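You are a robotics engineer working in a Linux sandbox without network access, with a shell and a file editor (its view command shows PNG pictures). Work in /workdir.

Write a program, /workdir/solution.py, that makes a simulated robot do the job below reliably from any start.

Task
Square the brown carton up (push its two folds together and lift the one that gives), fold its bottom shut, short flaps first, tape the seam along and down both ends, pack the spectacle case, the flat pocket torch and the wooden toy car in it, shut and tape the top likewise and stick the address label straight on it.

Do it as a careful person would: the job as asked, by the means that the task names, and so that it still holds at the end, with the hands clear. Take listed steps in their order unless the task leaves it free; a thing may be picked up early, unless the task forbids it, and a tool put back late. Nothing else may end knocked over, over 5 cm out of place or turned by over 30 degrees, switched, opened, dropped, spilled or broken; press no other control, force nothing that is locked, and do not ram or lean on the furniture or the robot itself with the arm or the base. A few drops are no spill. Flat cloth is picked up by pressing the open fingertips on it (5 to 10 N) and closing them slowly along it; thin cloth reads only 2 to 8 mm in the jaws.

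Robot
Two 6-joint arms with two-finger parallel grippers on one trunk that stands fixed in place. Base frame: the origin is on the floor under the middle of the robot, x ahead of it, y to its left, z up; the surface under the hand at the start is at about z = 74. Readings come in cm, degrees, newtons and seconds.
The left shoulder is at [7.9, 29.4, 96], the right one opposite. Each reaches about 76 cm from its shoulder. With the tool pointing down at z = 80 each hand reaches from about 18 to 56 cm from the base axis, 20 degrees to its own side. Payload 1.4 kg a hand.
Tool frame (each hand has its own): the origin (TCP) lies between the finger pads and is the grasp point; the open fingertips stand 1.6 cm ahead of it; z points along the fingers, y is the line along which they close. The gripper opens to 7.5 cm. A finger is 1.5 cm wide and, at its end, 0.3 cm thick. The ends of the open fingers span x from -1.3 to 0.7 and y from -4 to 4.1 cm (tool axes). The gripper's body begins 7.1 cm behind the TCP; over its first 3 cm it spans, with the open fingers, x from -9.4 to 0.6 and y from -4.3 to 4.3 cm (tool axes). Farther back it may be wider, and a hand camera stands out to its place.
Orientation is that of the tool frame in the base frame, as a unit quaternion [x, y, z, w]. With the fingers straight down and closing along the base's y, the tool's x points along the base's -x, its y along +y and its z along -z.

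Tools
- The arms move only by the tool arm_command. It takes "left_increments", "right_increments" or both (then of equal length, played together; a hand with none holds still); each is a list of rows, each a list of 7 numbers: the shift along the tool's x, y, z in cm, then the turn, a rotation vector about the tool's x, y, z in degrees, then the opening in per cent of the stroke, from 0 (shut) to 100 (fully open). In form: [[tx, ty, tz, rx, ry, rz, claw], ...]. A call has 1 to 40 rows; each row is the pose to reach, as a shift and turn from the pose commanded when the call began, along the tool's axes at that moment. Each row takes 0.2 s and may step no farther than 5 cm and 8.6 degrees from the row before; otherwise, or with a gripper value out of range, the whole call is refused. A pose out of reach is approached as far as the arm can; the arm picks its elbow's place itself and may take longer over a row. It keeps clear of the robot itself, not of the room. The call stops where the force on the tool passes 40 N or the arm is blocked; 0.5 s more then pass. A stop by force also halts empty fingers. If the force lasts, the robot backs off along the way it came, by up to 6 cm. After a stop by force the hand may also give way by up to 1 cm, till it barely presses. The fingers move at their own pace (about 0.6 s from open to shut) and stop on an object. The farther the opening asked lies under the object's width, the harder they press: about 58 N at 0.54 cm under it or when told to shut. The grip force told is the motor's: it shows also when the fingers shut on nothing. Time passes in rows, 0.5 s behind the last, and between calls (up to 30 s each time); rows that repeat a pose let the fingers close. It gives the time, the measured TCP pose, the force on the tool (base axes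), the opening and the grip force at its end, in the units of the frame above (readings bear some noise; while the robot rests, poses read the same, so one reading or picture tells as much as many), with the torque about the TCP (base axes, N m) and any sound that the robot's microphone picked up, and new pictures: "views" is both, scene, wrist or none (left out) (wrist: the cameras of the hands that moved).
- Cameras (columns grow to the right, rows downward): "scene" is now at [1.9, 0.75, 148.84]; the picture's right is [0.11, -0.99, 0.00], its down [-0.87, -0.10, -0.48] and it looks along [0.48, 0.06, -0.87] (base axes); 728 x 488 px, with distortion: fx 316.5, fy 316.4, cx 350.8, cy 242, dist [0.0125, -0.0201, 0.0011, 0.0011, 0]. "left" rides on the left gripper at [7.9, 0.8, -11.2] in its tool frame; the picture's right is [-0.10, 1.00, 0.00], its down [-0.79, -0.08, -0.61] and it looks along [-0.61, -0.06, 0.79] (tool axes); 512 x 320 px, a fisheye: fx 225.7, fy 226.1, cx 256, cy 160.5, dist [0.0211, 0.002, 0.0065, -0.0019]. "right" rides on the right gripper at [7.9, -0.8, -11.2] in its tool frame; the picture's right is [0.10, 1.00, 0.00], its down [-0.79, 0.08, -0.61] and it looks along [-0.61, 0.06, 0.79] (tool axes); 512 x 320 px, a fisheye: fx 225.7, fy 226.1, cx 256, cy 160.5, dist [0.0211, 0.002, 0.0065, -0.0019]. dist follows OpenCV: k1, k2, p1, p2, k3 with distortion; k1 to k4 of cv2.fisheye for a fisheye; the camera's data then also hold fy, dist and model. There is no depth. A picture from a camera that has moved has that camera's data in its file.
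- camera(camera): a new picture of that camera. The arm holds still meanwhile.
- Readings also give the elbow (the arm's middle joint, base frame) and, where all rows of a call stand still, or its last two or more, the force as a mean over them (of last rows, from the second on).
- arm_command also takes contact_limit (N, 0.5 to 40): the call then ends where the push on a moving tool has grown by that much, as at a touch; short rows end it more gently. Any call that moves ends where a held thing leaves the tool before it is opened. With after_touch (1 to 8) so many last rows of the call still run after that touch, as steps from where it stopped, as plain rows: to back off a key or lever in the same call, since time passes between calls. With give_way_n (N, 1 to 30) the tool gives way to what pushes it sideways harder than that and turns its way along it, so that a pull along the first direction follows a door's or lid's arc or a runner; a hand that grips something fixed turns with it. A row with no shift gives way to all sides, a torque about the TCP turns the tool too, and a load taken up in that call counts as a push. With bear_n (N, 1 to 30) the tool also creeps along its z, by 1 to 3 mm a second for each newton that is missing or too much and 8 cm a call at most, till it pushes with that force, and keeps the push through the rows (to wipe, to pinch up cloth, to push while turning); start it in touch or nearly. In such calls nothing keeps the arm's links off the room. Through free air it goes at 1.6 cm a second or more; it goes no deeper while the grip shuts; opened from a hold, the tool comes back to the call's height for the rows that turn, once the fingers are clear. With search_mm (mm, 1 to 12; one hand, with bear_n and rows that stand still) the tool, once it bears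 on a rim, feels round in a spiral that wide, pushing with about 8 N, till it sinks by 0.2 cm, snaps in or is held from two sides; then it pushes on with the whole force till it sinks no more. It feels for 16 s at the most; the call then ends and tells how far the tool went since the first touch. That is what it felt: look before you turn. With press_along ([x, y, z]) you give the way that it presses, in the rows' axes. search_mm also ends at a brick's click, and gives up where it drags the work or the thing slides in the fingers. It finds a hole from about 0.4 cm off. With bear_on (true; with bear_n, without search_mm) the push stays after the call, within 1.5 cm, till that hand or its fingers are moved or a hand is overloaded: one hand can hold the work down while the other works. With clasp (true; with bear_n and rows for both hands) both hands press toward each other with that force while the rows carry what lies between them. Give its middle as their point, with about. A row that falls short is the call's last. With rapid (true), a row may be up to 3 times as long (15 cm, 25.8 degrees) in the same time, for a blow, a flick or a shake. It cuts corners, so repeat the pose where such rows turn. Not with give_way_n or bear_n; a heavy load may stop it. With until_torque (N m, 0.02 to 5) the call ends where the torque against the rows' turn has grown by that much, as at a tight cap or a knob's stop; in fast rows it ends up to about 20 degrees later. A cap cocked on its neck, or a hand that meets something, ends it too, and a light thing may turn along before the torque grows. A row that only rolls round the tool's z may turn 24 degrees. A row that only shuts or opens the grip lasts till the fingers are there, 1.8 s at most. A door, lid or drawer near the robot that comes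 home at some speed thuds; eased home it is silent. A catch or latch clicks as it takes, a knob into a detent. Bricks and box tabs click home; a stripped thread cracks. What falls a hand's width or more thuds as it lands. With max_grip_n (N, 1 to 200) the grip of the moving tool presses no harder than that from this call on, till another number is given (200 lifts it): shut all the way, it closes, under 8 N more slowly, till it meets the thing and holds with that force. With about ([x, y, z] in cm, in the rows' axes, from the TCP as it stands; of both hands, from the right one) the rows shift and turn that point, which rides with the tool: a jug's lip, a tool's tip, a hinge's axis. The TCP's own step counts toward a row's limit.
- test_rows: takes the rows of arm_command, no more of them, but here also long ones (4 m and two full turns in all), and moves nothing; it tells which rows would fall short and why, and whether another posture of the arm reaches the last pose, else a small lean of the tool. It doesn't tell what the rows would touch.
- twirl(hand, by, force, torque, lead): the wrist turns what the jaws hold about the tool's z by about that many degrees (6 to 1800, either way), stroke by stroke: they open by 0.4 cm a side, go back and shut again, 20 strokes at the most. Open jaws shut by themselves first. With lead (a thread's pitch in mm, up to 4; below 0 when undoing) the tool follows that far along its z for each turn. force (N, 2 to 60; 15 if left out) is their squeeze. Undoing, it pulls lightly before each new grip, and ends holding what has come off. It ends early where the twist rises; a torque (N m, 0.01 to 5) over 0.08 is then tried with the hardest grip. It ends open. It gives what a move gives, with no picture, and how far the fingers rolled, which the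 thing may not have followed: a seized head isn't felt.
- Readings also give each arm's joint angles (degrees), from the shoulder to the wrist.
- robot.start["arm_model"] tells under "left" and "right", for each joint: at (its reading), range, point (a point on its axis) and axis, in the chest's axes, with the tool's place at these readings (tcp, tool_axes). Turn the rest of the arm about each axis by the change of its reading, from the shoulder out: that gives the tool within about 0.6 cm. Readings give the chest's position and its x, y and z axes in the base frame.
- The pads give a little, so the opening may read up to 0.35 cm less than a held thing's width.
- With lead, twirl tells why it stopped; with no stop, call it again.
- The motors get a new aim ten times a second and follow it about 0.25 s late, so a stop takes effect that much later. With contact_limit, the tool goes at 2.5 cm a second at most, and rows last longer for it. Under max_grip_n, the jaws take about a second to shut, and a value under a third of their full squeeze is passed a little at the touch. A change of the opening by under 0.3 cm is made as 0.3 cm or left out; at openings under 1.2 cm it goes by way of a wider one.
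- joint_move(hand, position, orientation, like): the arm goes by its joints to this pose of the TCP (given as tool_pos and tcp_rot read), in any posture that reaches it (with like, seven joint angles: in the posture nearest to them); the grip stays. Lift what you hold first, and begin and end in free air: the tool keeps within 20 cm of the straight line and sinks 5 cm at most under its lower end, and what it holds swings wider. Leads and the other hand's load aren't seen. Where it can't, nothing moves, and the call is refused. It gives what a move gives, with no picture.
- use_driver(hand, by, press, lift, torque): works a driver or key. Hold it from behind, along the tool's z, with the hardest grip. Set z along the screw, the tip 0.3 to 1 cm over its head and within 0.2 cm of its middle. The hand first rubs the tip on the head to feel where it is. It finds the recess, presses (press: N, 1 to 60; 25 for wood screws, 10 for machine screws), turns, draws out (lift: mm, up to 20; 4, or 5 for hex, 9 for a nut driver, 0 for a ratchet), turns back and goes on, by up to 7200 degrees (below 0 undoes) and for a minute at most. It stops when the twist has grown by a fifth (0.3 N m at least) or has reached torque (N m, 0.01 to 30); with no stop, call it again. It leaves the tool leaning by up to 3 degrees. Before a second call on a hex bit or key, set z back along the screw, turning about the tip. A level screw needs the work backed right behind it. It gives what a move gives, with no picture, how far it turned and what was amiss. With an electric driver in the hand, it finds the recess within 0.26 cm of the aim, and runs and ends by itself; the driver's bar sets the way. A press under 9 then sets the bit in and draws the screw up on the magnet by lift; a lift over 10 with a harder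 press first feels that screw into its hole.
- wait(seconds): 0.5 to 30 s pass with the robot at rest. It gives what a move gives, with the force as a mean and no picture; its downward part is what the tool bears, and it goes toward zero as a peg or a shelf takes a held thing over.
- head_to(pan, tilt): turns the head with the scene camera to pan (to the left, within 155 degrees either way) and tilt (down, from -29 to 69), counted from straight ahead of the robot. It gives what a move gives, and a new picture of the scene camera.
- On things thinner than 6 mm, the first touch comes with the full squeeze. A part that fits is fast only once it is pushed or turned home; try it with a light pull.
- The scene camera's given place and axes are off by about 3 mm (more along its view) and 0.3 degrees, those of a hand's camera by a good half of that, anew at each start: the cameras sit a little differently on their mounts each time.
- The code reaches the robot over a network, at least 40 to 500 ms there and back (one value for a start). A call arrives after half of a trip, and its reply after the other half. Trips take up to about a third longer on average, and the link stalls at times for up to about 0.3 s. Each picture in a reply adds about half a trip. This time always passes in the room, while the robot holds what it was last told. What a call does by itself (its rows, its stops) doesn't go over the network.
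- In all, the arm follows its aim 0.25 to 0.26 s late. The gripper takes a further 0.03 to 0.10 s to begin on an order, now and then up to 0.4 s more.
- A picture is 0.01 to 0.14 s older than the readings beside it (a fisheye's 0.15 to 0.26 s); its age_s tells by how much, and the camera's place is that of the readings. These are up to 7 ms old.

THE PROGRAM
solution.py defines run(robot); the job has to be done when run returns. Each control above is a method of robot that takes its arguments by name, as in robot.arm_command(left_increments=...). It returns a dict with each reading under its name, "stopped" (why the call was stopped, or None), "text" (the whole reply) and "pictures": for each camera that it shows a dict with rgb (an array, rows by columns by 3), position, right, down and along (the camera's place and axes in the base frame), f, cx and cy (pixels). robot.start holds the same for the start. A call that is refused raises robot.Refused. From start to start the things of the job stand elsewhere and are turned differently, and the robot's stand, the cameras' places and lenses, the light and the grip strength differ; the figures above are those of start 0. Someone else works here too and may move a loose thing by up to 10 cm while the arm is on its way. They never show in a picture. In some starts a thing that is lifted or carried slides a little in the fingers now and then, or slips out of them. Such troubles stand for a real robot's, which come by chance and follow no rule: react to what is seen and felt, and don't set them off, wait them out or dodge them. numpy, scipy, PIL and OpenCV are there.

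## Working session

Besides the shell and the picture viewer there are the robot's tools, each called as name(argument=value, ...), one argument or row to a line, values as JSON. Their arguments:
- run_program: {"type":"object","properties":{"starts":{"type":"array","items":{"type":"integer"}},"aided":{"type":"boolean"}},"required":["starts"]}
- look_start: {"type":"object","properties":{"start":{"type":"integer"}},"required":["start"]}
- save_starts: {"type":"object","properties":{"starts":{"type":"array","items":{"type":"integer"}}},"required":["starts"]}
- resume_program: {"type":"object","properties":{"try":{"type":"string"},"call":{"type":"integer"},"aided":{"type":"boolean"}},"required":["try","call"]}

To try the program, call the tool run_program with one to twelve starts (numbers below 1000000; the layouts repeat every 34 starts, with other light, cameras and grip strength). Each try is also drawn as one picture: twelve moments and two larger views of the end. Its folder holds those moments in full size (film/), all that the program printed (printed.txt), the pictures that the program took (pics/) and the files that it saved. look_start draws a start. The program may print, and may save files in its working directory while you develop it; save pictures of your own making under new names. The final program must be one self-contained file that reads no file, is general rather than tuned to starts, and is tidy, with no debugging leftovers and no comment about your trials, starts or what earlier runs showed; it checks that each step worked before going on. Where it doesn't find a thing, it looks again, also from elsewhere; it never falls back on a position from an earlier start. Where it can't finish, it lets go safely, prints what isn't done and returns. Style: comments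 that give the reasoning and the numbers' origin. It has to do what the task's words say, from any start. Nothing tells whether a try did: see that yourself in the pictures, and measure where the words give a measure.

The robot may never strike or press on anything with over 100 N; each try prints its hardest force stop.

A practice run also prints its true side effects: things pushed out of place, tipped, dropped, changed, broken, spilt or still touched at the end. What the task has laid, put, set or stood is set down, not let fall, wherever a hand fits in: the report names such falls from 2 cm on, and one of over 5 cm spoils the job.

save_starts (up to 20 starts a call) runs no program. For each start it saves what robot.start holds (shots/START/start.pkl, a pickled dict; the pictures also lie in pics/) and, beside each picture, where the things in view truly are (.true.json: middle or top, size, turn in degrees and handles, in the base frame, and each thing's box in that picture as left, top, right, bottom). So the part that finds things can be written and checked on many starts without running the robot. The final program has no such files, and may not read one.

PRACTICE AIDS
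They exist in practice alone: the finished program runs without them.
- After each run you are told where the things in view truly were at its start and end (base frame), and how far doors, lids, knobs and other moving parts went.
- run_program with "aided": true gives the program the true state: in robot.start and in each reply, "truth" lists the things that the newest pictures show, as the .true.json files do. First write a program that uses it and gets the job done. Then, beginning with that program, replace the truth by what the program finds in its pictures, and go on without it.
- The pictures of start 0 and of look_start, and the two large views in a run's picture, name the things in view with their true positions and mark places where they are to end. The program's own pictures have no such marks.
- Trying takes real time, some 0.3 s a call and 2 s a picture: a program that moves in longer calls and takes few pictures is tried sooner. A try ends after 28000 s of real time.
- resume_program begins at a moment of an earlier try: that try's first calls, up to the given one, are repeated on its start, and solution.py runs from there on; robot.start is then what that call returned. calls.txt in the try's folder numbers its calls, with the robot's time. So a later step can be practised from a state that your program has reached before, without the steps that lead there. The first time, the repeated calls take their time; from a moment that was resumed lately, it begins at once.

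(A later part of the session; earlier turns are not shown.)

```bash
cd /workdir; cat src/arms.py
```

```text
# ---------------------------------------------------------------- moving
class Failed(Exception):
    """A step did not work and the job cannot go on."""


class Stopped(Failed):
    """A move ended early: the hand met something, or lost what it held."""


class Missed(Failed):
    """A thing was not where the hand went for it."""


def differ(A, B, shift, turn):
    """Whether two poses are more than so many centimetres or degrees apart."""
    return max(np.divide(gap(A, B), (shift, turn))) > 1


def other(hand):
    return HANDS[hand == "left"]


def tip_at(p, R):
    """The tool pose that has the finger ends at p."""
    return pose(p - R @ TIP, R)


def pointing(p, pitch, azimuth, roll=0):
    """Finger ends at p, pointing down by pitch. With no roll the jaws are level and the camera is below."""
    z = heading(azimuth) * cos(pitch) - Z * sin(pitch)
    return tip_at(p, frame(z, y=heading(azimuth + 90)) @ rot(Z, roll))


def drawn_back(T, by):
    return T @ pose([0, 0, -by])


def steps(A, B, step, turn):
    d, a = gap(A, B)
    return max(1, int(np.ceil(max(d / step, a / turn) - 1e-6)))


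Plan = namedtuple("Plan", "score choice way")


def strictly(free):
    """A lack of room counts fourfold where the robot itself would stop short."""
    return min(free, 4 * free)


def feasible(plan, what, least=-1.0):
    """The balls round the hand are generous, so a plan may cut into them a little."""
    if plan.score < least:
        raise Failed("found no way to " + what)
    return plan


class Arms:
    """Turns poses in the base frame into rows, and keeps track of what was commanded."""

    def __init__(self, robot):
        self.robot, self.heard = robot, []
        self.note(robot.start)
        self.aim = {h: self.at(h) for h in HANDS}
        self.opening = {h: self.width(h) for h in HANDS}
        self.load = {h: np.zeros((0, 4)) for h in HANDS}  # balls round a held thing, in the tool frame
        self.blocks, self.walls = {}, []  # what stands in the room, by name, and the carton's own walls and flaps
        self.missed = []  # poses in which the jaws have just failed to get hold
        self.random = np.random.default_rng(0)

    def note(self, reply):
        if "left_tool_pos" in reply:
            self.now = reply
        self.heard += reply.get("text", "").partition("heard:")[2].split("\n")[0].replace(",", " ").split()
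        return reply

    def call(self, name, **args):
        return self.note(getattr(self.robot, name)(**args))

    def at(self, hand):
        return pose(self.now[hand + "_tool_pos"], Rot.from_quat(self.now[hand + "_tcp_rot"]).as_matrix())

    def tip(self, hand):
        return apply(self.at(hand), TIP)

    def lag(self, hand):
        return self.tip(hand) - apply(self.aim[hand], TIP)

    def width(self, hand):
        return self.now[hand + "_grip_width"]

    def force(self, hand):
        return vec(*self.now[hand + "_ft_force"])

    def play(self, paths, **options):
        """One row for each pose."""
        count = max(map(len, paths.values()))
        paths = {h: p + p[-1:] * (count - len(p)) for h, p in paths.items()}
        for i in range(0, count, 40):
            for h, path in paths.items():
                moves = [inv(self.aim[h]) @ T for T in path[i:i + 40]]
                claw = float(np.clip(self.opening[h] / 0.075, 0, 100))
                options[h + "_increments"] = [[*M[:3, 3].tolist(), *rotvec(M[:3, :3]).tolist(), claw] for M in moves]
            reply = self.call("arm_command", **options)
            for h, path in paths.items():
                short = reply["stopped"] or h + " hand out of reach" in reply["text"]
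                self.aim[h] = self.at(h) if short else path[i:i + 40][-1]
            if "left the tool" in str(reply["stopped"]) and all(self.opening[h] > 2 for h in paths):
                # Jaws that are not shut have only brushed something.
                row = i + int(re.search(r"row (\d+)", reply["stopped"])[1]) - 1
                return self.glide(**{h: path[row:] for h, path in paths.items()})
            if reply["stopped"]:
                raise Stopped("a move was stopped: %s" % reply["stopped"])

    def glide(self, left=(), right=(), step=2.5, turn=7, hold=0, **options):
        """Straight moves through the given poses, both hands in step."""
        ways = {h: list(w) for h, w in zip(HANDS, (left, right)) if len(w)}
        paths, last = {h: [] for h in ways}, dict(self.aim)
        for i in range(max(map(len, ways.values()))):
            goals = {h: w[min(i, len(w) - 1)] for h, w in ways.items()}
            n = max(steps(last[h], T, step, turn) for h, T in goals.items())
            for h, T in goals.items():
                paths[h] += [blend(last[h], T, (k + 1) / n) for k in range(n)]
            last = goals
        self.play({h: p + p[-1:] * hold for h, p in paths.items()}, **options)

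    def move(self, hand, *way, **options):
        self.glide(**{hand: way}, **options)

    def jaws(self, hand, opening, **options):
        self.opening[hand] = opening
        self.play({hand: [self.aim[hand]] * 3}, **options)

    def ahead(self, hand, T):
        """The command that brings the hand to T if it lags as it does now."""
        return T @ inv(self.at(hand)) @ self.aim[hand]

    def settle(self, goals, within=0.25, axes=(1, 1, 1), turn=False):
        """Makes up for the soft joints' lag till the readings are at the goals. Gives the lag by hand."""
        if turn:
            self.glide(**{h: [self.ahead(h, T)] for h, T in goals.items()})
        for _ in range(2):
            errors = {h: (T[:3, 3] - self.at(h)[:3, 3]) * axes for h, T in goals.items()}
            if max(np.linalg.norm(e) for e in errors.values()) < within:
                break
            self.glide(**{h: [shifted(self.aim[h], np.clip(e, -1.5, 1.5))] for h, e in errors.items()})
        return {h: self.aim[h][:3, 3] - T[:3, 3] for h, T in goals.items()}

    def feel(self, hands, way, force=5.0, step=0.3, farthest=3.0):
        """Edges the hands on till each meets something. Gives where their finger ends then read.

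        The hands must have come that way already, so that the joints' friction is in the first reading. Steps are
        short since an upright hand is as stiff as 30 N a centimetre.
        """
        before = {h: self.force(h) @ way for h in hands}
        going = list(hands)
        for _ in range(int(farthest / step)):
            self.glide(**{h: [shifted(self.aim[h], step * way)] for h in going})
            going = [h for h in going if before[h] - self.force(h) @ way < force]
            if not going:
                break
        return {h: self.tip(h) for h in hands}

    def press(self, hand, T, force):
        """Pushes with the finger ends at T, and puts the push right by its reading. Along the fingers the hand is so stiff
        that an error of a few millimetres would drive them into the card."""
        goal, free, push = self.ahead(hand, T), self.force(hand), 0.6 * force
        for _ in range(3):
            self.move(hand, loaded(hand, goal, (push, apply(T, TIP))), step=1, hold=2)
            if (self.tip(hand) - apply(T, TIP)) @ unit(force) > 1.5:
                raise Stopped("there is nothing to press on")
            push = push + 0.8 * (force + self.force(hand) - free)

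    def body(self, hand):
        """Balls round an arm where it is now."""
        return self.shape(hand, solve(hand, self.at(hand))[0])

    def shape(self, hand, q, opening=None):
        """Balls round an arm and what it holds."""
        b = balls(hand, q, self.opening[hand] if opening is None else opening)
        load = self.load[hand]
        if len(load):
            b = np.vstack([np.column_stack([apply(chain(hand, q)[0], load[:, :3]), load[:, 3]]), b])
        return b

    def shapes(self, hand, way, opening=None):
        return [self.shape(hand, solve(hand, T)[0], w) for T, w in zip(way, np.broadcast_to(opening, len(way)))]

    def clearances(self, hand, q, mate):
        """The room between an arm and each thing that it could run into."""
        b = self.shape(hand, q)
        return vec(*[room(b, blocks) for blocks in (*self.blocks.values(), self.walls)],
                   (b[:, 2] - b[:, 3]).min() - TABLE, own_room(hand, b), between(b, mate))

    def route(self, hand, goal, keep=3.0):
        """Joint angles along a free way to a pose: straight if possible, else by two random trees."""
        mate = self.body(other(hand))
        ends = [np.clip(solve(hand, T)[0], Q_LO + 0.5, Q_HI - 0.5) for T in (self.aim[hand], goal)]
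        tight = [self.clearances(hand, q, mate) for q in ends]
        places = [chain(hand, q)[0][:3, 3] for q in ends]

        def free(q):
            # Less room has to do close to an end that has less itself.
            p = chain(hand, q)[0][:3, 3]
            need = np.minimum(*[c - 0.9 / keep + 0.15 * np.linalg.norm(p - e) for c, e in zip(tight, places)])
            return all(self.clearances(hand, q, mate) > np.minimum(keep, need))

        def joined(a, b):
            n = int(np.abs((b - a) * vec(1, 1, 0.8, 0.5, 0.5, 0.4)).max() / 2) + 1
            return all(free(a + (b - a) * k / n) for k in sorted(range(1, n + 1), key=lambda k: -(k & -k)))

        if joined(*ends):
            return ends
        trees = [[(q, None)] for q in ends]
        for tree, T in zip(trees, (self.aim[hand], goal)):
            # From a tight spot, the way out is mostly upward or backward.
            for q, margin in (solve(hand, shifted(drawn_back(T, back), up * Z)) for back in (0, 6) for up in (5, 14)):
                if margin > 0 and joined(tree[0][0], q):
                    tree.append((q, tree[0]))
        lo = np.maximum(np.minimum(*ends) - 50, vec(-100, -60, -70, -80, -75, -112))
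        hi = np.minimum(np.maximum(*ends) + 50, vec(100, 80, 80, 84, 75, 112))
        for k in range(1200):
            mine, theirs = trees[k % 2], trees[1 - k % 2]
            target = theirs[k // 2][0] if k < 2 * len(theirs) and k < 10 else self.random.uniform(lo, hi)
            near = min(mine, key=lambda node: np.linalg.norm(node[0] - target))
            q = near[0] + (target - near[0]) * min(1, 35 / np.linalg.norm(target - near[0]))
            if not joined(near[0], q):
                continue
            mine.append((q, near))
            meet = min(theirs, key=lambda node: np.linalg.norm(node[0] - q))
            if joined(q, meet[0]):
                halves = [[], []]
                for half, node in zip(halves, (mine[-1], meet) if k % 2 == 0 else (meet, mine[-1])):
                    while node:
                        half.append(node[0])
                        node = node[1]
                way = halves[0][::-1] + halves[1]
                for _ in range(40):
                    i, j = sorted(self.random.choice(len(way) - 1, 2))
                    a, b = (way[n] + (way[n + 1] - way[n]) * self.random.uniform() for n in (i, j))
                    if i < j and joined(a, b):
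                        way[i + 1:j + 1] = [a, b]
                return way
        if keep > 1:
            return self.route(hand, goal, keep / 2)
        raise Failed("found no free way for the %s arm" % hand)

    def travel(self, hand, goal, step=4.0, turn=8.0):
        """A move through free air, round whatever is known to stand there."""
        for _ in range(3):
            self.play({hand: self.rows_to(hand, goal, step, turn)})
            # No friction or load drags a hand this far: the robot has cut a move short, and its aim is not the one noted here.
            if not differ(self.at(hand), goal, *((4.5, 13) if len(self.load[hand]) else (1.1, 5))):
                return
            self.aim[hand] = self.at(hand)
        raise Failed("the %s arm does not get through" % hand)

    def rows_to(self, hand, goal, step, turn):
        way = self.route(hand, goal)
        fine = [chain(hand, a + (b - a) * t)[0] for a, b in zip(way, way[1:])
                for t in np.linspace(0, 1, int(np.abs(b - a).max() * 1.5) + 2)[1:]][:-1] + [goal]
        path, last = [], self.aim[hand]
        for T, after in zip(fine, fine[1:] + [None]):
            if after is None or steps(last, after, step, turn) > 1:
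                n = steps(last, T, step, turn)
                path += [blend(last, T, (k + 1) / n) for k in range(n)]
                last = T
        return path

    def rate(self, hand, way, opening=None, skip=(), work=None, mates=None, floor=-99.0):
        """The least room along a way, in cm; 5 degrees to a joint's limit count as 1 cm.

        For each pose, opening may give the jaws' width, work the blocks that the finger ends work on,
        and mates the other arm's balls.
        """
        blocks = [k for name, ks in self.blocks.items() if name not in skip for k in ks]
        solved, held = [], len(self.load[hand])
        worst = 99.0 if all(differ(T, bad, 1.5, 10) for T in way for bad in self.missed) else -0.5
        for T in way:
            q, margin = solve(hand, T)
            worst = min(worst, strictly(margin / 5))
            if worst <= floor:
                return worst
            solved.append(q)
        for i, (q, width) in enumerate(zip(solved, np.broadcast_to(opening, len(way)))):
            b = self.shape(hand, q, width)
            # The finger ends are meant to touch; what lies behind them may come close, if it must.
            rest = np.delete(b[held:], FINGER_ENDS, 0)
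            near = min(room(rest, work[i] if work else ()), (rest[:, 2] - rest[:, 3]).min() - TABLE)
            worst = min(worst, room(b, blocks), strictly(own_room(hand, b)), 2.5 * near)
            if mates:
                worst = min(worst, strictly(between(b, mates[i])))
            if worst <= floor:
                break
        return worst

    def choose(self, hand, make, choices, cost=None, enough=3.0, **rating):
        """Of the ways that make() gives for the choices (if any), the one with the most room, less its cost."""
        best = Plan(-99.0, None, None)
        priced = [(cost(*choice) if cost else 0, choice) for choice in itertools.product(*choices)]
        for price, choice in sorted(priced, key=lambda entry: entry[0]):
            way = make(*choice) if enough - price > best.score else None
            if way:
                score = min(enough, self.rate(hand, way, floor=best.score + price, **rating)) - price
                if score > best.score:
                    best = Plan(score, choice, way)
        return best

    def choose_both(self, make, choices, **options):
        """Ways that the two hands can go at the same time; choices and ways are given by hand."""
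        alone = {h: self.choose(h, partial(make, h), choices, **options) for h in HANDS}
        best = Plan(-99.0, None, None)
        if min(plan.score for plan in alone.values()) <= best.score:
            return best
        for first in HANDS:
            score, choice, way = alone[first]
            second = other(first)
            mates = self.shapes(first, way, options.get("opening"))
            mate = self.choose(second, partial(make, second), choices, mates=mates, **options)
            if min(score, mate.score) > best.score:
                best = Plan(min(score, mate.score), {first: choice, second: mate.choice}, {first: way, second: mate.way})
            if best.score >= min(plan.score for plan in alone.values()):
                break
        return best
```

```bash
cd /workdir; cat src/steps1.py src/steps2.py
```

```text
# ---------------------------------------------------------------- keeping track
# Both arms turned out to the sides, and head poses (pan, tilt). From the first, the whole table shows.
PARKED = {hand: chain(hand, vec(yaw, -5, 5, 80, 0, 0))[0] for hand, yaw in zip(HANDS, (82, -82))}
HEAD_POSES = [(-12, 58), (20, 55), (-40, 55), (-12, 40)]
OPEN = 7.5
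LOOSE = [*GOODS, "tape gun"]


class Job(Arms):
    """The arms, and what is known about the things on the table."""

    def __init__(self, robot):
        super().__init__(robot)
        self.places, self.colours, self.head = {}, {}, None
        self.outline = self.carton = self.bench = self.gun_home = self.gun_spot = None
        self.reserved = np.zeros((0, 4))  # balls round what the coming moves will sweep over

    def put(self, name, T):
        self.places[name], self.blocks[name] = T, KINDS[name].blocks(T)
        if name == "carton":
            self.walls = []

    def remove(self, name):
        self.places.pop(name, None)
        self.blocks.pop(name, None)

    def put_carton(self, carton):
        self.remove("carton")
        self.carton, self.blocks["carton"], self.walls = carton, carton.hull(), carton.blocks()

    def reserve(self, spheres=np.zeros((0, 4))):
        self.reserved = spheres[spheres[:, 2] - spheres[:, 3] < TABLE + 8]

    def others(self, *names):
        return [block for name, blocks in self.blocks.items() if name not in names for block in blocks]

    def inside_edge(self, points):
        """How far the points all are within the table's edge."""
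        return min(cv2.pointPolygonTest(self.outline, (float(p[0]), float(p[1])), True) for p in points)

    def park(self, *hands):
        for hand in hands:
            if differ(self.aim[hand], self.at(hand), 2, 8):
                # The hand still bears on something.
                self.move(hand, shifted(self.at(hand), 5 * Z))
            if gap(self.aim[hand], PARKED[hand])[0] > 1:
                self.travel(hand, PARKED[hand])

    def look(self, camera="scene", head=HEAD_POSES[0]):
        if camera == "scene" and head != self.head:
            reply, self.head = self.call("head_to", pan=head[0], tilt=head[1]), head
        else:
            reply = self.call("camera", camera=camera)
        pic = reply["pictures"][camera]
        colour = table_colour(pic["rgb"])
        if colour is not None:
            self.colours[camera] = colour
        if not self.colours:
            raise Failed("cannot see the table")
        colour = self.colours.get(camera, next(iter(self.colours.values())))
        return Sight(pic, colour, self.at(camera)[:3, 3] if camera in HANDS else None)

    def find(self, name, sight):
        """Looks for a thing where no other one is known to be. Tells whether it showed."""
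        known = self.places.get(name)
        if sight.fisheye:
            allowed = sight.draw([prism(known, circle(0, 0, 32), 0, 0)]) > 0
        else:
            allowed = grown(sight.draw([prism(pose(TABLE * Z), self.outline[:, 0], 0, 0)]), 3)
        solids = [solid for n, T in self.places.items() if n != name for solid in KINDS[n].solids(T)]
        if solids:
            allowed &= ~grown(sight.draw(solids), 3)
        T = KINDS[name].find(sight, allowed)
        if T is not None:
            # The goods are the same from either end: keep the end that was meant.
            turn = 180 if name in GOODS and known is not None and T[:3, 0] @ known[:3, 0] < 0 else 0
            self.put(name, T @ pose(0 * Z, rot(Z, turn)))
        return T is not None

    def review(self, sight):
        """Finds again the things that have been moved, so that the table shows where they lay. True if none has."""
        outlines = {name: sight.draw(KINDS[name].solids(T)) > 0 for name, T in self.places.items() if name in LOOSE}
        moved = [name for name, outline in outlines.items() if (outline & sight.mask("table")).sum() > 0.4 * outline.sum()]
        for name in moved:
            self.find(name, sight)
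        return not moved

    def search(self, *names):
        """Looks for things with the head, from pose to pose and with the free arms out of the way."""
        self.park(*[hand for hand in HANDS if not len(self.load[hand])])
        for head in HEAD_POSES:
            sight = self.look(head=head)
            if self.outline is None:
                self.outline = sight.table()
            names = [name for name in names if not self.find(name, sight)]
            if not names:
                return
        raise Failed("cannot find the " + ", ".join(names))

    def printed(self, sight):
        """The leaflet's pixels. Its drawings have the card's colour."""
        return grown(sight.draw(KINDS["leaflet"].solids(self.places["leaflet"])), 2)

    def fit_carton(self, sight, guess, shear, around):
        """Fits the carton's place on the table, and its shear within so many degrees. None if it doesn't fit."""
        def model(x, y, yaw, more=0):
            return guess.but(shear=guess.shear + more).moved(vec(x, y, 0), yaw).resting()

        hidden = sight.behind(np.vstack([self.body(hand) for hand in HANDS]), 0.7) & ~sight.mask("table")
        score = np.where(sight.mask("card", "tape"), ~self.printed(sight), -1.0 * ~(hidden | sight.mask("red", "blue", "lime")))
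        shifts = np.linspace(-around, around, 2 * int(around / 2.5) + 1)
        shears = [(more,) for more in np.linspace(-shear, shear, 5)] if shear else [()]
        starts = [(x, y, 0, *more) for x in shifts for y in shifts for more in shears]
        found, share, against = sight.fit(score, lambda *p: model(*p).panels(), starts, (2, 2, 8, 10)[:len(starts[0])])
        drawn = sight.draw(model(*found).panels())
        known = [solid for name, T in self.places.items() for solid in KINDS[name].solids(T)]
        beside = sight.mask("card") & grown(drawn, 20) & ~grown(drawn | sight.draw(known), 2)
        if TRACE > 1: print("      fit %.2f %.2f %.3f" % (share, against, beside.sum() / drawn.sum()))
        return model(*found) if share > 0.25 and against < 0.08 and beside.sum() < 0.06 * drawn.sum() else None

    def see_carton(self, guess, shear=0):
        """Looks for the carton near the guess and then up to 10 cm from it, each time from three head poses."""
        for around, head in itertools.product((1.5, 10), HEAD_POSES[:3]):
            sight = self.look(head=head)
            self.review(sight)
            carton = self.fit_carton(sight, guess, shear, around)
            if carton:
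                self.put_carton(carton)
                return carton
        return None


def footing(job, place, overhang):
    """How well the carton stands there: away from the feeder and the leaflet, and not farther over the table's edge."""
    body = Block(place @ pose(10 * Z), (LENGTH + 0.7, WIDTH + 0.7, 20))
    free = room(body.balls(), job.blocks["label"] + job.blocks["leaflet"])
    return min(free, 6) + 2 * min(job.inside_edge(corners(body)) + overhang, 0)


def choose_bench(job):
    """Where the carton is to stand for folding and packing.

    By the joints' ranges, both hands can pinch its flaps if its seam heads -57 degrees through (46, -23). Nearer to the
    robot, the seam has to be farther right and more across, or the left hand would meet the robot's stand.
    """
    def place(nearer, aside, turn):
        return lying(46 - nearer, -23 - 0.4 * nearer + aside, -57 - 0.7 * nearer + turn)

    def worth(nearer, aside, turn):
        return footing(job, place(nearer, aside, turn), -1) - 0.25 * abs(nearer) - 0.3 * abs(aside) - 0.2 * abs(turn)

    return place(*max(itertools.product(range(-3, 9), (-4, -2, 0, 2, 4), (-5, 0, 5)), key=lambda choice: worth(*choice)))


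def taping_place(job):
    """Around (42.5, -19.5) and with a heading of -48 degrees, the gun reaches both ends and the arms pass each other."""
    return max((lying(42.5 + x, -19.5 + y, -48) for x in (-2, 0, 1.5, 3) for y in (-3, 0, 2)),
               key=lambda T: footing(job, T, 2) - 0.5 * math.dist(T[:2, 3], (42.5, -19.5)))


def bench_room(job):
    """The part of the table that the carton takes up at the bench, with room for shearing it and for the tape gun."""
    return Block(job.bench @ pose(-1.5 * X), (41, 23, 40))


# ---------------------------------------------------------------- loose things
HOVER = 4.5  # the finger ends then pass 2 cm over the tallest of the goods


def good_grip(end, lean, along=0.0, side=0.0):
    """The hand across a thing's width, leaning toward one end, with the finger ends 1.1 cm over the table."""
    R = rot(X, side) @ frame(vec(end * sin(lean), 0, -cos(lean)), x=-end * X)
    return pose([-end * along, 0, 1.1 + 1.6 * cos(lean) + 0.6 * sin(abs(lean)) + 2 * sin(abs(side))], R)


def gun_grip(lean, along, flip, side=0.0):
    """The hand on the gun's handle, leaning toward the roller. With flip -1 the camera is on the roller's side."""
    return pose([along, HANDLE_Y, -0.3 + sin(abs(side))], rot(X, side) @ frame(vec(sin(lean), 0, -cos(lean)), y=flip * Y))


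# Only with this grip, near the roll and with the camera forward, does the wrist reach all along the seam.
TAPING_GRIP = gun_grip(20, -19.5, -1)


def come_down(T):
    return [shifted(T, HOVER * Z), T]


def take(job, name, plan, widths, force):
    """Picks a thing up and gives the hand and its grip, which plan(place) chooses.

    The hand's own camera has the last word, as the thing may have been moved and the hand is not quite where it reads.
    """
    fresh = False
    for _ in range(6):
        place = job.places[name]
        hand, grip = plan(place)
        job.opening[hand] = OPEN
        job.travel(hand, come_down(place @ grip)[0])
        if not job.find(name, job.look(hand)) and not fresh:
            job.search(name)
            fresh = True
            continue
        fresh = False
        if differ(job.places[name] @ grip, place @ grip, 2.5, 15):
            continue
        over, goal = come_down(job.places[name] @ grip)
        job.settle({hand: over}, turn=True)
        job.move(hand, job.ahead(hand, goal), step=1.2)
        job.settle({hand: goal}, 0.4)
        job.jaws(hand, 0, max_grip_n=force)
        if widths[0] < job.width(hand) < widths[1]:
            job.remove(name)
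            job.load[hand] = filled(KINDS[name].blocks(inv(grip) @ pose(0 * Z)))
            return hand, grip
        let_go(job, hand)
    raise Failed("cannot get hold of the " + name)


def let_go(job, hand, opening=OPEN, rise=HOVER + 1):
    job.jaws(hand, opening, max_grip_n=200)
    job.load[hand] = job.load[hand][:0]
    job.move(hand, shifted(job.aim[hand], rise * Z))


def set_down(job, name, hand, grip, place):
    over, goal = come_down(place @ grip)
    job.travel(hand, over, step=3, turn=6)
    job.move(hand, shifted(goal, 1.2 * Z), step=1.5)
    job.move(hand, shifted(job.ahead(hand, goal), -0.1 * Z), step=0.6, hold=1)
    let_go(job, hand)
    job.put(name, place)
    job.park(hand)


def again_if_lost(step):
    """Repeats a step with a loose thing if that slipped out of the fingers, once it is found again."""
    def repeated(job, name, *args):
        for left in range(3, -1, -1):
            try:
                return step(job, name, *args)
            except Stopped as stop:
                holding = [hand for hand in HANDS if len(job.load[hand])]
                if not left or holding and "left the tool" not in str(stop):
                    raise
                for hand in holding:
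                    let_go(job, hand, rise=2)
                job.search(name)
    return repeated


def good_grips(job, name, place, hand, upright=False):
    """The grips with which a hand can take a good there, the best first, each with its score."""
    found = []
    choices = [(0, 6), [0], [0]] if upright else [(0, 15, 30, 42, 50), np.linspace(0, GOODS[name][1][0] / 2 - 2, 3), (0, -12, 12)]
    for end, lean, along, side in itertools.product((1, -1), *choices):
        grip, cost = good_grip(end, lean, along, side), 0.015 * lean + 0.3 * along + 0.08 * abs(side)
        score = min(2.0, job.rate(hand, come_down(place @ grip), OPEN, [name], floor=-3)) - cost
        if score > -4:
            found.append(Plan(score, hand, grip))
    return sorted(found, key=lambda plan: -plan.score)


def take_good(job, name, plan):
    width = GOODS[name][1][1]
    # The car's body is 1.7 cm narrower than its wheels.
    hand, grip = take(job, name, plan, (width - 2.3, width + 0.7), 35)
    job.move(hand, shifted(job.aim[hand], HOVER * Z), step=1.5)
    return hand, grip


def out_of_the_way(job, name, place):
    """How far a thing at this place is from the room that the work needs."""
    spheres = filled(KINDS[name].blocks(place))
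    free = room(spheres, [bench_room(job)])
    return min(free, apart(spheres, job.reserved) - 1) if len(job.reserved) and free > -9 else free


def lies_clear(job, name, place):
    """The gun's handle may jut out over the table's edge, for the gun rests on its roll."""
    blocks = KINDS[name].blocks(place)
    return job.inside_edge(corners(blocks[0])) > 1.5 and room(filled(blocks), job.others(name)) > 2


def moving_plan(job, name, wanted):
    """The hand, the grip and the nearest free spot that is wanted(place) for one of the goods."""
    start, best = job.places[name], Plan(-99.0, None, None)
    spots = [lying(*spot) for spot in itertools.product(range(22, 62, 3), range(-9, 52, 3), range(0, 360, 30))]
    suits = lru_cache(None)(lambda i: lies_clear(job, name, spots[i]) and wanted(spots[i]))
    for score, hand, grip in sorted((plan for hand in HANDS for plan in good_grips(job, name, start, hand)[:6]),
                                    key=lambda plan: -plan.score):
        if score > best.score + 0.5:
            plan = job.choose(hand, lambda i: solve(hand, spots[i] @ grip)[1] > 3 and suits(i) and come_down(spots[i] @ grip),
                              [range(len(spots))], cost=lambda i: 0.015 * math.dist(spots[i][:2, 3], start[:2, 3]),
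                              enough=2.0, opening=OPEN, skip=[name], mates=job.shapes(other(hand), [PARKED[other(hand)]] * 2))
            if min(score, plan.score) > best.score:
                best = Plan(min(score, plan.score), (hand, grip), spots[plan.choice[0]])
    return best


@again_if_lost
def move_good(job, name, wanted):
    """If something is moved meanwhile, the chosen spot may be taken, and the good goes back where it was."""
    spots = {}

    def plan(place):
        found = feasible(moving_plan(job, name, wanted), "move the " + name, -4)
        spots.update(old=place, new=found.way)
        job.park(other(found.choice[0]))
        return found.choice

    hand, grip = take_good(job, name, plan)
    job.travel(hand, come_down(spots["new"] @ grip)[0], step=3, turn=6)
    quiet = job.review(job.look())
    set_down(job, name, hand, grip, spots["new" if quiet else "old"])
    job.search(*[name] if quiet else [good for good in GOODS if good in job.places])


def gun_at(x, y, yaw):
    """The lying gun whose handle is gripped at (x, y)."""
    return lying(x, y, yaw) @ pose([19.5, -HANDLE_Y, GUN_HALF])


def take_gun(job, plan):
    def noted(place):
        job.gun_spot = place
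        return "right", plan(place)

    grip = take(job, "tape gun", noted, (1.6, 3.0), 200)[1]
    if job.gun_home is None:
        job.gun_home = job.gun_spot
    job.move("right", shifted(job.aim["right"], (HOVER + 1) * Z), step=1.5)
    return grip


@again_if_lost
def move_gun(job, name, goals):
    """Lays the gun at the first of the goals that the hand reaches well, with a grip that suits both places.

    Where the handle lies across the arm's reach, the hand has to lean sideways; the jaws then turn the gun with them.
    """
    plans = []

    def plan(place):
        def way(i, lean, along, flip, first, last):
            return come_down(place @ gun_grip(lean, along, flip, first)) + come_down(goals[i] @ gun_grip(lean, along, flip, last))

        def cost(i, lean, along, flip, first, last):
            return 0.1 * i + 0.01 * abs(lean - 20) - 0.15 * (along + 21) + 0.06 * (abs(first) + abs(last))

        choices = [range(len(goals)), range(-10, 51, 10), (-21, -24, -26), (1, -1), (0, -9, 9, -18, 18, -28), (0, -8, 8)]
        plans.append(feasible(job.choose("right", way, choices, cost, enough=1.5, opening=OPEN, skip=[name]), "move the tape gun", -2.5))
        return gun_grip(*plans[-1].choice[1:5])

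    take_gun(job, plan)
    i, lean, along, flip, _, last = plans[-1].choice
    set_down(job, name, "right", gun_grip(lean, along, flip, last), goals[i])


def gun_ready(job):
    """The spot nearest to the gun, out of the way, where it can be taken with the taping grip."""
    start = (job.places["tape gun"] @ TAPING_GRIP)[:2, 3]

    def way(*place):
        gun = gun_at(*place)
        good = solve("right", gun @ TAPING_GRIP)[1] > 4 and lies_clear(job, "tape gun", gun)
        good = good and out_of_the_way(job, "tape gun", gun) > 1.5
        return good and come_down(gun @ TAPING_GRIP) + come_down(gun @ gun_grip(30, -21, 1))

    return job.choose("right", way, [range(20, 50, 2), range(-78, -44, 2), range(-20, 91, 10)], enough=2.0, opening=OPEN,
                      cost=lambda x, y, yaw: 0.02 * math.dist((x, y), start) + 0.005 * abs(yaw), skip=["tape gun"])


def ready_gun(job):
    """Moves the gun out of the way and within reach of the taping grip, unless it lies so."""
    gun = job.places["tape gun"]
    if out_of_the_way(job, "tape gun", gun) < 0 or job.rate("right", come_down(gun @ TAPING_GRIP), OPEN, ["tape gun"]) < 0.6:
        spot = gun_at(*feasible(gun_ready(job), "lay the tape gun ready").choice)
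        move_gun(job, "tape gun", [spot])


def make_room(job):
    """Moves aside the loose things that are in the way. Tells whether there were any."""
    names = [name for name in LOOSE if name in job.places and out_of_the_way(job, name, job.places[name]) < 0]
    for name in sorted(names, key=lambda n: -job.places[n][1, 3]):
        if name in GOODS:
            move_good(job, name, lambda place: out_of_the_way(job, name, place) > 2.5)
        else:
            ready_gun(job)
    return bool(names)


def return_gun(job):
    """Lays the gun back where it was, or as near to that as the hand reaches."""
    home, middle = job.gun_home, apply(job.gun_home, GUN_MIDDLE)
    nearer = unit((BASE["right"] - middle) * vec(1, 1, 0))
    for tries, leeway in enumerate((2, 3.2, 3.6, 4.2)):
        job.search("tape gun")
        if not differ(job.places["tape gun"] @ pose(GUN_MIDDLE), home @ pose(GUN_MIDDLE), leeway, 5.5 * leeway):
            return
        if tries < 3:
            move_gun(job, "tape gun", [shifted(turned(home, Z, turn, middle), by * nearer)
                                       for by in (0, 1.2, 2.4) for turn in (0, -8, -16)])
    raise Failed("the tape gun is not back in its place")
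```

```bash
cd /workdir; cat src/steps4.py
```

```text
# ---------------------------------------------------------------- shutting an end
KEPT = 0.57  # the share of a bend that a crease keeps if it has lasted 10 s


def iron(p, azimuth, steeper=0):
    """Finger ends at p, pointing down so far that the fingers' slanted edge lies level for 11 cm behind them."""
    return pointing(p, 54 + steeper, azimuth, 180)


@again_if_missed
def bend_short_flap(job, k):
    """Takes a short flap by its edge and bends it in as far as the hand fits between the long flaps.

    A push could not begin this: the finger ends slide on the flaps from about 8 degrees on, and the soft tube shears away.
    """
    carton = job.carton

    def way(last, *choice):
        held = [carton.hinge(k, share * last) @ pinch(*choice, reach=7.2) for share in (0, 0.3, 0.55, 0.8, 1)]
        return [shifted(held[0], 4.5 * Z)] + held

    plan = feasible(job.choose("right", way, [(55, 50, 45), (-3, -1.5, 0, 1.5, 3), range(-50, 51, 10), (1, -1)], enough=2.0,
                               opening=[OPEN] * 2 + [0.4] * 4, skip=["carton"], work=[carton.but(shear=90).blocks(held=k)] * 6,
                               cost=lambda last, along, slant, flip: 0.1 * (55 - last) + 0.004 * abs(slant)), "bend a short flap")
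    grasp_flap(job, "right", OPEN, plan.way[:2])
    job.move("right", *plan.way[2:], step=1.2, turn=4)
    job.call("wait", seconds=10)
    job.move("right", *plan.way[4:2:-1], step=1.2, turn=5)
    job.put_carton(carton.folded(k, KEPT * plan.choice[0]))
    off_flap(job, "right", k)


@again_if_missed
def iron_short_flap(job, k, last):
    """Presses straight down on the bent flap's edge, which needs no second hand. Down between the walls, the
    flap squares the tube. The finger ends point to the right flap's crease, so that one can be pressed past level."""
    carton, first = job.carton.but(shear=90), job.carton.upper[k]
    # The flap's angle, how far the finger ends are past its edge and over it, and the force.
    stages = [(first, 3.8, 2.5, 0), (first, 3.8, -0.4, 0), (50, 3.5, -0.4, 3), (70, 2.8, -0.4, 5), (88, 2.2 + k, -0.4, 6)]
    tips = [carton.on_flap(k, angle, FLAP) + past * carton.seam + up * Z for angle, past, up, _ in stages]
    tips.append(carton.on_flap(k, last, 6.2) if k == 0 else tips[-1])

    def way(swing, steeper):
        return [iron(p, bearing(carton.seam) + swing, steeper * share) for p, share in zip(tips, (0, 0, 0, 0, 0.3, 1))]

    plan = feasible(job.choose("right", way, [(0, -8, 8), (5, 10) if k else (12, 18)], opening=0, skip=["carton"],
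                               work=[carton.blocks(held=k)] * 6, cost=lambda swing, _: 0.05 * abs(swing)), "press a short flap")
    arrive(job, "right", 0, plan.way[0])
    job.move("right", *[loaded("right", job.ahead("right", T), (-stage[3] * Z, apply(T, TIP)))
                        for T, stage in zip(plan.way[1:], stages[1:] + stages[-1:])], step=1.2)
    job.call("wait", seconds=10)
    job.move("right", *plan.way[4::-1], step=1.5)
    job.put_carton(carton.folded(k, KEPT * last))


def off_the_end(carton, T):
    """The way out of a pinch on a long flap. The wrist rises, for it is close to its limit and to the robot's stand."""
    return turned(drawn_back(T, 5.5), carton.across, 12, apply(T, -4 * Z))


@again_if_missed
def pinch_long_flap(job, k):
    """Takes a long flap near its left end, with the fingers along its crease."""
    carton, toward = job.carton, (1 if k == 1 else -1)

    def way(along, slant):
        held = [carton.hinge(k, angle) @ pinch(along * toward, -slant * toward, -toward, 6.3) for angle in (carton.upper[k], 30, 62, 78)]
        return [shifted(held[0], 4.5 * carton.hinge(k)[:3, 2]), *held, off_the_end(carton, held[-1])]

    shut = carton.folded(0, 90).folded(2, 90)
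    work = [shut.blocks()] * 2 + [shut.blocks(held=k)] * 2 + [[]] * 2
    plan = feasible(job.choose("left", way, [(9.0, 9.4), (90, 86, 82, 76, 70, 60)], opening=[5, 5, 1, 1, 1, 1], skip=["carton"],
                               work=work, mates=[job.body("right")] * 6, enough=2.0,
                               cost=lambda along, slant: along - 9.0 + (0.2 if k == 1 else 0.05) * (90 - slant)), "take a long flap", -3)
    grasp_flap(job, "left", 5.5, plan.way[:2])


def folding(job, k, *angles):
    """The left hand's poses for these angles of the long flap that it holds."""
    return [job.carton.hinge(k, angle) @ inv(job.carton.hinge(k)) @ job.aim["left"] for angle in angles]


def fold_long_flap(job, k, angle):
    angles = np.linspace(job.carton.upper[k], angle, 2 + int(abs(angle - job.carton.upper[k]) / 8))
    job.move("left", *folding(job, k, *angles[1:]), step=1.2, turn=4)
    job.put_carton(job.carton.folded(k, angle))


def spread_near_flap(job):
    """The right hand bends its flap out of the way and leaves it."""
    grip = inv(job.carton.hinge(3)) @ job.aim["right"]
    job.move("right", *[job.carton.hinge(3, SPREAD * share) @ grip for share in (0.5, 1)], step=1.2, turn=5, hold=8)
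    job.put_carton(job.carton.folded(3, 0.45 * SPREAD))
    job.move("right", job.carton.hinge(3) @ grip, step=1.2, turn=5)
    off_flap(job, "right", 3)


def hold_short_flaps(job):
    """Lays the slanted edge of the right hand's fingers across both short flaps and presses them level.

    Left as they spring back, they would jam the first long flap.
    """
    carton = job.carton
    level = carton.middle + (HEIGHT / 2 - 0.1) * Z

    def way(swing, lean, aside):
        edge = level - aside * carton.across
        forward = heading(bearing(carton.seam) + swing)
        T = turned(iron(edge + 5.6 * forward, bearing(forward)), carton.seam, lean, edge)
        # The left flap stands higher, and the heel of the fingers must not come down in front of its edge.
        return [shifted(T, up * Z - back * forward) for up, back in ((11, 2), (5.5, 2), (3.7, 0), (0, 0))]

    work = [carton.blocks()] + [carton.folded(0, 120).folded(2, 120).folded(1, a).blocks() for a in (0, 0, 20)]
    plan = feasible(job.choose("right", way, [(0, 8, 16, 24), (0, 10, 20), (0, 1, 2, 3)], opening=0, skip=["carton"], work=work,
                               mates=job.shapes("left", folding(job, 1, 32) * 4), cost=lambda swing, lean, aside: 0.02 * (swing + lean)),
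                    "hold the short flaps")
    job.opening["right"] = 0
    job.travel("right", plan.way[0])
    *down, low = [job.ahead("right", T) for T in plan.way[1:]]
    job.move("right", *down, loaded("right", low, (-7 * Z, level)), step=1.2, hold=2)
    return plan.way[0]


def finish_long_flap(job, k):
    """The left hand folds as far as its finger under the flap allows. There the right one takes over and presses the flap
    level for a while. Otherwise it would spring back so far that one hand could not press both long flaps down."""
    fold_long_flap(job, k, 60)
    for angle in range(64, 81, 4):
        lag = job.lag("left")
        fold_long_flap(job, k, angle)
        # Once that finger is caught on the end wall, the hand tips the carton and lags by 1.3 cm more with each step.
        if (job.lag("left") - lag)[2] > 0.45:
            fold_long_flap(job, k, angle - 4)
            break
    eased, carton = *folding(job, k, job.carton.upper[k] - 4), see_again(job)

    def way(along, *slope):
        spots = [carton.on_flap(k, angle, 5.4 / sin(angle)) + along * carton.seam for angle in (72, 90)]
        return [pointing(p, *slope) for p in (spots[0] + 5 * Z, *spots)]

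    work = [carton.folded(k, angle).blocks() for angle in (55, 76, 92)]
    plan = feasible(job.choose("right", way, [(4, 7), (45, 55, 65), range(-60, 91, 30), (0, 180, 90, -90)], opening=0, enough=1.5,
                               skip=["carton"], work=work, mates=[job.body("left")] * 3,
                               cost=lambda along, pitch, azimuth, roll: 0.02 * (65 - pitch) + 0.03 * along), "press a long flap")
    job.opening["right"] = 0
    job.travel("right", plan.way[0])
    on, level = [job.ahead("right", T) for T in plan.way[1:]]
    job.move("right", shifted(on, 2.2 * Z), step=1)
    job.feel(["right"], -Z, 4, 0.35, 3.2)
    job.opening["left"] = 1.6
    # From a flap that is steeper than 75 degrees, which is 1.7 cm over level here, the right hand would push the carton away.
    sink = max(0.3, job.tip("right")[2] - apply(plan.way[2], TIP)[2] - 1.7)
    job.glide([eased], [shifted(job.aim["right"], -sink * Z)], step=0.5, hold=3)
    job.move("left", off_the_end(carton, eased), step=1.2, turn=3)
    job.move("right", loaded("right", level, (-8 * Z, apply(level, TIP))), step=1)
    job.call("wait", seconds=10)
    job.move("right", on, plan.way[0], step=1.2)
    job.put_carton(carton.folded(k, KEPT * 90))
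    job.park("right")
    see_again(job)


def flap_left_up(job):
    """1 if the far long flap stands up, which leaves the dark inside in view. -1 if the near one does, which then
    juts out beyond the carton's end. Else 0."""
    carton, sight = see_again(job), job.look()
    body, card = sight.draw(carton.panels()) > 0, sight.mask("card")
    inside = sight.draw([prism(carton.T @ pose(2.2 * Y), oblong(6.5, 3.4), *[HEIGHT / 2 + CARD] * 2)]) > 0
    inside &= ~sight.behind(job.body("left"), 0.2)
    dark = sight.light < np.percentile(sight.light[card & body], 80) - 1.0
    beyond = sight.draw([apply(carton.hinge(3, 48), [[x, 0, z] for x in (0, LENGTH / 2) for z in (0, FLAP)])]) > 0
    beyond &= ~grown(body, 4) & ~job.printed(sight)
    if TRACE: print("   dark", (dark & inside).sum(), inside.sum(), "jut", (card & beyond).sum(), beyond.sum())
    return 1 if (dark & inside).sum() > 0.25 * inside.sum() else -int((card & beyond).sum() > 0.4 * beyond.sum())


@again_if_missed
def press_long_flaps(job):
    """Presses the long flaps down with a finger on each, near their left ends, and stays there.

    If the fingers miss one, they come again more to that side.
    """
    aside = 0.0
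    for _ in range(4):
        carton = job.carton
        shut = carton.but(upper=None)
        top = carton.middle + (HEIGHT / 2 + CARD) * Z - 7 * carton.seam + aside * carton.across
        plan = feasible(job.choose("left", lambda pitch: [pointing(top + up * Z, pitch, bearing(carton.seam)) for up in (7.5, 0)],
                                   [(25, 35, 45, 55)], cost=lambda pitch: 0.02 * abs(pitch - 38), opening=OPEN, skip=["carton"],
                                   work=[carton.blocks(), shut.blocks()]), "press the long flaps")
        arrive(job, "left", OPEN, plan.way[0])
        job.settle({"left": plan.way[0]}, turn=True)
        low = job.ahead("left", plan.way[1])
        job.move("left", low, loaded("left", low, (-16 * Z, top)), step=1, hold=2)
        # Nearer to the seam the fingers have more lever on the flaps.
        job.opening["left"] = 3.5
        job.move("left", loaded("left", shifted(low, -aside * carton.across), (-14 * Z, top)), hold=4)
        job.put_carton(shut)
        side = 0 if carton.upper is None else flap_left_up(job)
        if not side and job.tip("left")[2] < top[2] + 1.6:
            return
        job.move("left", low, plan.way[0], step=1.5)
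        job.put_carton(job.carton.but(upper=carton.upper))
        see_again(job)
        aside += 1.1 * side
    raise Failed("the long flaps do not go down")


def shut_end(job):
    """Short flaps, then long flaps."""
    slide_to(job, job.bench, 2.5, 6)
    job.park("left")
    # The goods leave room for a flap to go 16 degrees past level.
    for k, last in ((0, 106 if job.carton.lower is None else 115), (2, 88)):
        bend_short_flap(job, k)
        see_again(job, 8)
        iron_short_flap(job, k, last)
        see_again(job)
    take_near_flap(job, [at_bench(job, job.carton, 90)])
    steer(job, "right")
    pinch_long_flap(job, 1)
    spread_near_flap(job)
    steer(job, "left")
    above = hold_short_flaps(job)
    fold_long_flap(job, 1, 32)
    job.move("right", above, step=2)
    job.put_carton(job.carton.folded(0, 88).folded(2, 88))
    finish_long_flap(job, 1)
    slide_to(job, job.bench, 3.5, 10)
    job.park("right")
    pinch_long_flap(job, 3)
    steer(job, "left")
    finish_long_flap(job, 3)
    job.park("left")


# ---------------------------------------------------------------- taping
END = LENGTH / 2 + CARD + ROLLER  # from the carton's middle to the roller on an end wall
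TAIL = 4.8  # the tape goes about so far down the ends on the leaflet
WALL_SWERVE = 0.45  # on the left end, the play in the wrist lets the roller go so much farther from the robot than it reads


class Seam:
    """The roller's place is given by how far it is along the seam, from the middle toward the left end, and how high
    over the top. The gun hangs nose down and leans back by so many degrees."""

    def __init__(self, carton):
        self.top, self.way = carton.middle + (HEIGHT / 2 + CARD) * Z, -carton.seam
        self.across = carton.across
        self.line = self.aside = 0.0  # across the seam: where the roller should read, and where it is told to go for that

    def hand(self, along, height, lean, forward=0.0, down=0.0):
        """The command for that pose of the gun, with these pushes (N) at the roller."""
        nose = self.way * sin(lean) - Z * cos(lean)
        G = pose(self.top + along * self.way + self.aside * self.across + height * Z, frame(cross(Z, self.way), x=nose))
        return loaded("right", G @ TAPING_GRIP, (forward * self.way - down * Z, G[:3, 3]), (GUN_WEIGHT * Z, apply(G, GUN_MIDDLE)))

    def roller(self, job):
        p = (job.at("right") @ inv(TAPING_GRIP))[:3, 3] - self.top
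        return p @ self.way, p[2], p @ self.across

    def go(self, job, *stages, step=0.6, **options):
        """As the gun leans, the soft wrist lets the roller stray by up to 2 cm, so each move steers it back to its line."""
        self.aside = np.clip(self.aside + np.clip(0.8 * (self.line - self.roller(job)[2]), -1.5, 1.5), -4, 4)
        job.move("right", *[self.hand(*stage) for stage in stages], step=step, turn=3, **options)
        return self.roller(job)[:2]

    def centre(self, job, height):
        """Tape sticks only with the roller within 1.5 cm of the seam, which is about how far it strays from its reading.
        So the head compares the roller's black near end, 2.4 cm from its middle, with the seam ahead of it."""
        sight, here = job.look(), pose(self.top + self.roller(job)[0] * self.way, frame(Z, x=self.way))
        end, black = sight.dark_line(here @ pose([1, 2.4, height]), 9, 2, ~sight.mask("blue"))
        seam, sharp = sight.dark_line(here @ pose(7 * X), 8, 4, sight.mask("card"))
        if TRACE: print("   centre %.1f %.2f %.1f %.2f" % (end, black, seam, sharp))
        if black > 0.2:
            self.line = np.clip(self.roller(job)[2] + end - (seam if sharp > 0.06 else 0), -2.5, 2.5)


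def pin_plan(job, seam, lean):
    """The left finger ends on the far long flap, clear of the gun's way over the left half."""
    run = [(1, ROLLER, -10), (5, ROLLER, -25), (8, ROLLER, lean), (END + 3, 0, lean), (END + 2, -TAIL, lean), (END + 5, -TAIL, lean + 20)]
    mates = job.shapes("right", [seam.hand(*stage) for stage in run])
    carton = job.carton

    def way(along, *slope):
        return [pointing(seam.top + along * seam.way + 6 * carton.across, *slope)] * len(run)

    def cost(along, pitch, azimuth, roll):
        return 0.003 * abs(roll) + 0.05 * abs(along - 3) + 0.06 * (42 - pitch)

    return feasible(job.choose("left", way, [(0, 3, 5, 7), (20, 27, 35, 42), range(-120, -59, 10), (0, -45, 45, -90, 90)], cost,
                               opening=0, skip=["carton"], work=[carton.blocks()] * len(run), mates=mates),
                    "hold the carton for the tape", -3)


def draw_tape(job):
    """Up the right end, along the seam and down the left end, where the blade cuts the tape.

    The head cannot see the right end. This tells whether it sounded right there: tape rips where a strip begins and as it
    is laid, and it snaps where a strip ends.
    """
    seam = Seam(job.carton)
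    stages = [(8, ROLLER), (END, -1), (END, -TAIL)]
    lean = next((a for a in (-52, -49, -46) if all(solve("right", seam.hand(*s, a, -2.5))[1] > 3 for s in stages)), -44)
    pin, go = pin_plan(job, seam, lean).way[0], partial(seam.go, job)
    job.travel("right", seam.hand(-10, ROLLER + 2.5, 4), step=2.5, turn=5)
    seam.centre(job, seam.roller(job)[1])
    go((-END - 4, ROLLER + 2, 0), (-END - 6, -1, 4), (-END - 6, -TAIL, 8), step=1.5)
    since, middle = len(job.heard), seam.line
    # The wrist gives 1.4 cm a newton along the seam, so a push finds the wall wherever it exactly is.
    wall = go((-END, -TAIL, 8, 3), step=1, hold=2)[0]
    for push, aside in ((4.5, 0), (6, 0), (6, -0.8), (6, 0.8), (7, 0)):
        seam.line = middle + aside
        wall = go((wall, -TAIL, 8, push), hold=2)[0]
        go((wall, -TAIL + 1.8, 8, push), hold=1)
        whole = "rip" in job.heard[since:]
        if TRACE: print("   wall", len(LOG) - 1, push, aside, whole)
        if whole:
            break
        go((wall, -TAIL + 1.8, 8, 0), (wall, -TAIL, 8, 0), step=1)
    since = len(job.heard)
    go((wall, -2, 8, push))
    for height in np.arange(-1.6, 4.5, 0.4):
        if go((wall, height, 8, 4))[0] > wall + 1.5:
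            break
    else:
        raise Stopped("the roller does not get over the carton's edge")
    # The strip ends if the roller goes on for more than about 3 cm round the edge without pressing.
    level = go((wall + 1.8, height, 8, 0, 5), hold=2)[1]
    level = go((wall + 4, level, 6, 0, 5))[1]
    seam.centre(job, ROLLER)
    level = go((-4, level, -3, 0, 5))[1]
    whole = whole and "snap" not in job.heard[since:]
    level = go((1, level, -10, 0, 5))[1]
    # Half the seam holds the flaps, so the left hand can make way.
    job.move("left", shifted(job.at("left"), 2 * Z + 2 * seam.way), shifted(job.at("left"), 5 * Z + 6 * seam.way))
    job.opening["left"] = 0
    job.travel("left", shifted(pin, 3 * Z))
    job.press("left", pin, -15 * Z)
    seam.centre(job, ROLLER)
    # The roller is up to 2 cm from where it reads, and that changes with the lean. So the gun takes the lean for
    # the end wall while it still feels the top.
    end = END + np.clip(wall + END, -1.5, 1.5)
    for along, tilt in ((4, -24), (6, -38), (7.5, lean)):
        level = go((end - END + along, level, tilt, 0, 5))[1]
    under = level - ROLLER
    for along in np.arange(end - 3, END + 5, 0.8):
        end, height = go((along, level, lean, 0, 5.5), step=0.4)
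        if height < level - 1:
            break
    else:
        raise Stopped("the roller does not get to the carton's edge")
    seam.line = middle = seam.line - WALL_SWERVE
    # A roller that came back any higher would ride on the edge and push the carton along.
    under -= max(0, go((end + 0.3, under - 1.2, lean))[1] - under + 1.2)
    end = go((end, under - 1.2, lean), (end - 2.5, under - 1.2, lean, -3), hold=2)[0]
    for aside in (0, -0.9, 0.9):
        seam.line = middle + aside
        go((end, under - 0.9, lean, -4.5), hold=2)
        since = len(job.heard)
        go((end, under - TAIL + 0.2, lean, -4))
        if TRACE: print("   end", len(LOG) - 1, aside, job.heard[since:])
        if "rip" in job.heard[since:] or aside > 0:
            break
        go((end, under - TAIL, lean), (end, under - 0.9, lean), step=1)
    since = len(job.heard)
    for tilt in range(lean + 8, lean + 27, 6):
        go((end, under - TAIL + 0.2, tilt, -3.5))
        if "snap" in job.heard[since:]:
            break
    go((end + 6, under - TAIL, tilt), (end + 6, 6, tilt / 2), step=1.5)
    return whole


def tape_shows(job):
    """Whether the head sees tape on every centimetre of the seam and of the first 3 cm down the left end."""
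    carton, sight = job.carton, job.look()
    top = carton.middle + (HEIGHT / 2 + CARD) * Z
    spots = [top + along * carton.seam for along in range(-10, 11)]
    spots += [top - (LENGTH / 2 + CARD) * carton.seam - down * Z for down in (0, 1, 2, 3)]
    px = sight.project([[p + aside * carton.across for aside in (-1, 0, 1)] for p in spots]).round().astype(int)
    return bool(sight.mask("tape")[px[..., 1], px[..., 0]].any(1).all())


@again_if_lost
def tape_once(job, name):
    """If the roller goes astray, the gun has slid in the fingers, and the next try takes it afresh."""
    ready_gun(job)
    slide_to(job, taping_place(job), 2.2, 4)
    take_gun(job, lambda place: TAPING_GRIP)
    flaps, since = job.carton.upper, len(job.heard)
    try:
        press_long_flaps(job)
        whole = draw_tape(job)
    except Stopped as stop:
        if TRACE: print("   taping:", stop)
        if job.heard[since:].count("rip") < 5:
            job.put_carton(job.carton.but(upper=flaps))
        if "left the tool" in str(stop):
            raise
        whole = False
        job.move("right", shifted(job.at("right"), 10 * Z), step=1.5)
    job.move("left", shifted(drawn_back(job.at("left"), 1.5), 4 * Z), step=1.2)
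    set_down(job, name, "right", TAPING_GRIP, job.gun_spot)
    return whole


def tape_seam(job):
    """Tapes the folded end while the left hand holds it shut, and goes over it again if the strip has a gap."""
    for _ in range(4):
        whole = tape_once(job, "tape gun")
        job.park("left")
        see_again(job)
        if whole and tape_shows(job):
            return
    raise Failed("the tape does not cover the seam")
```

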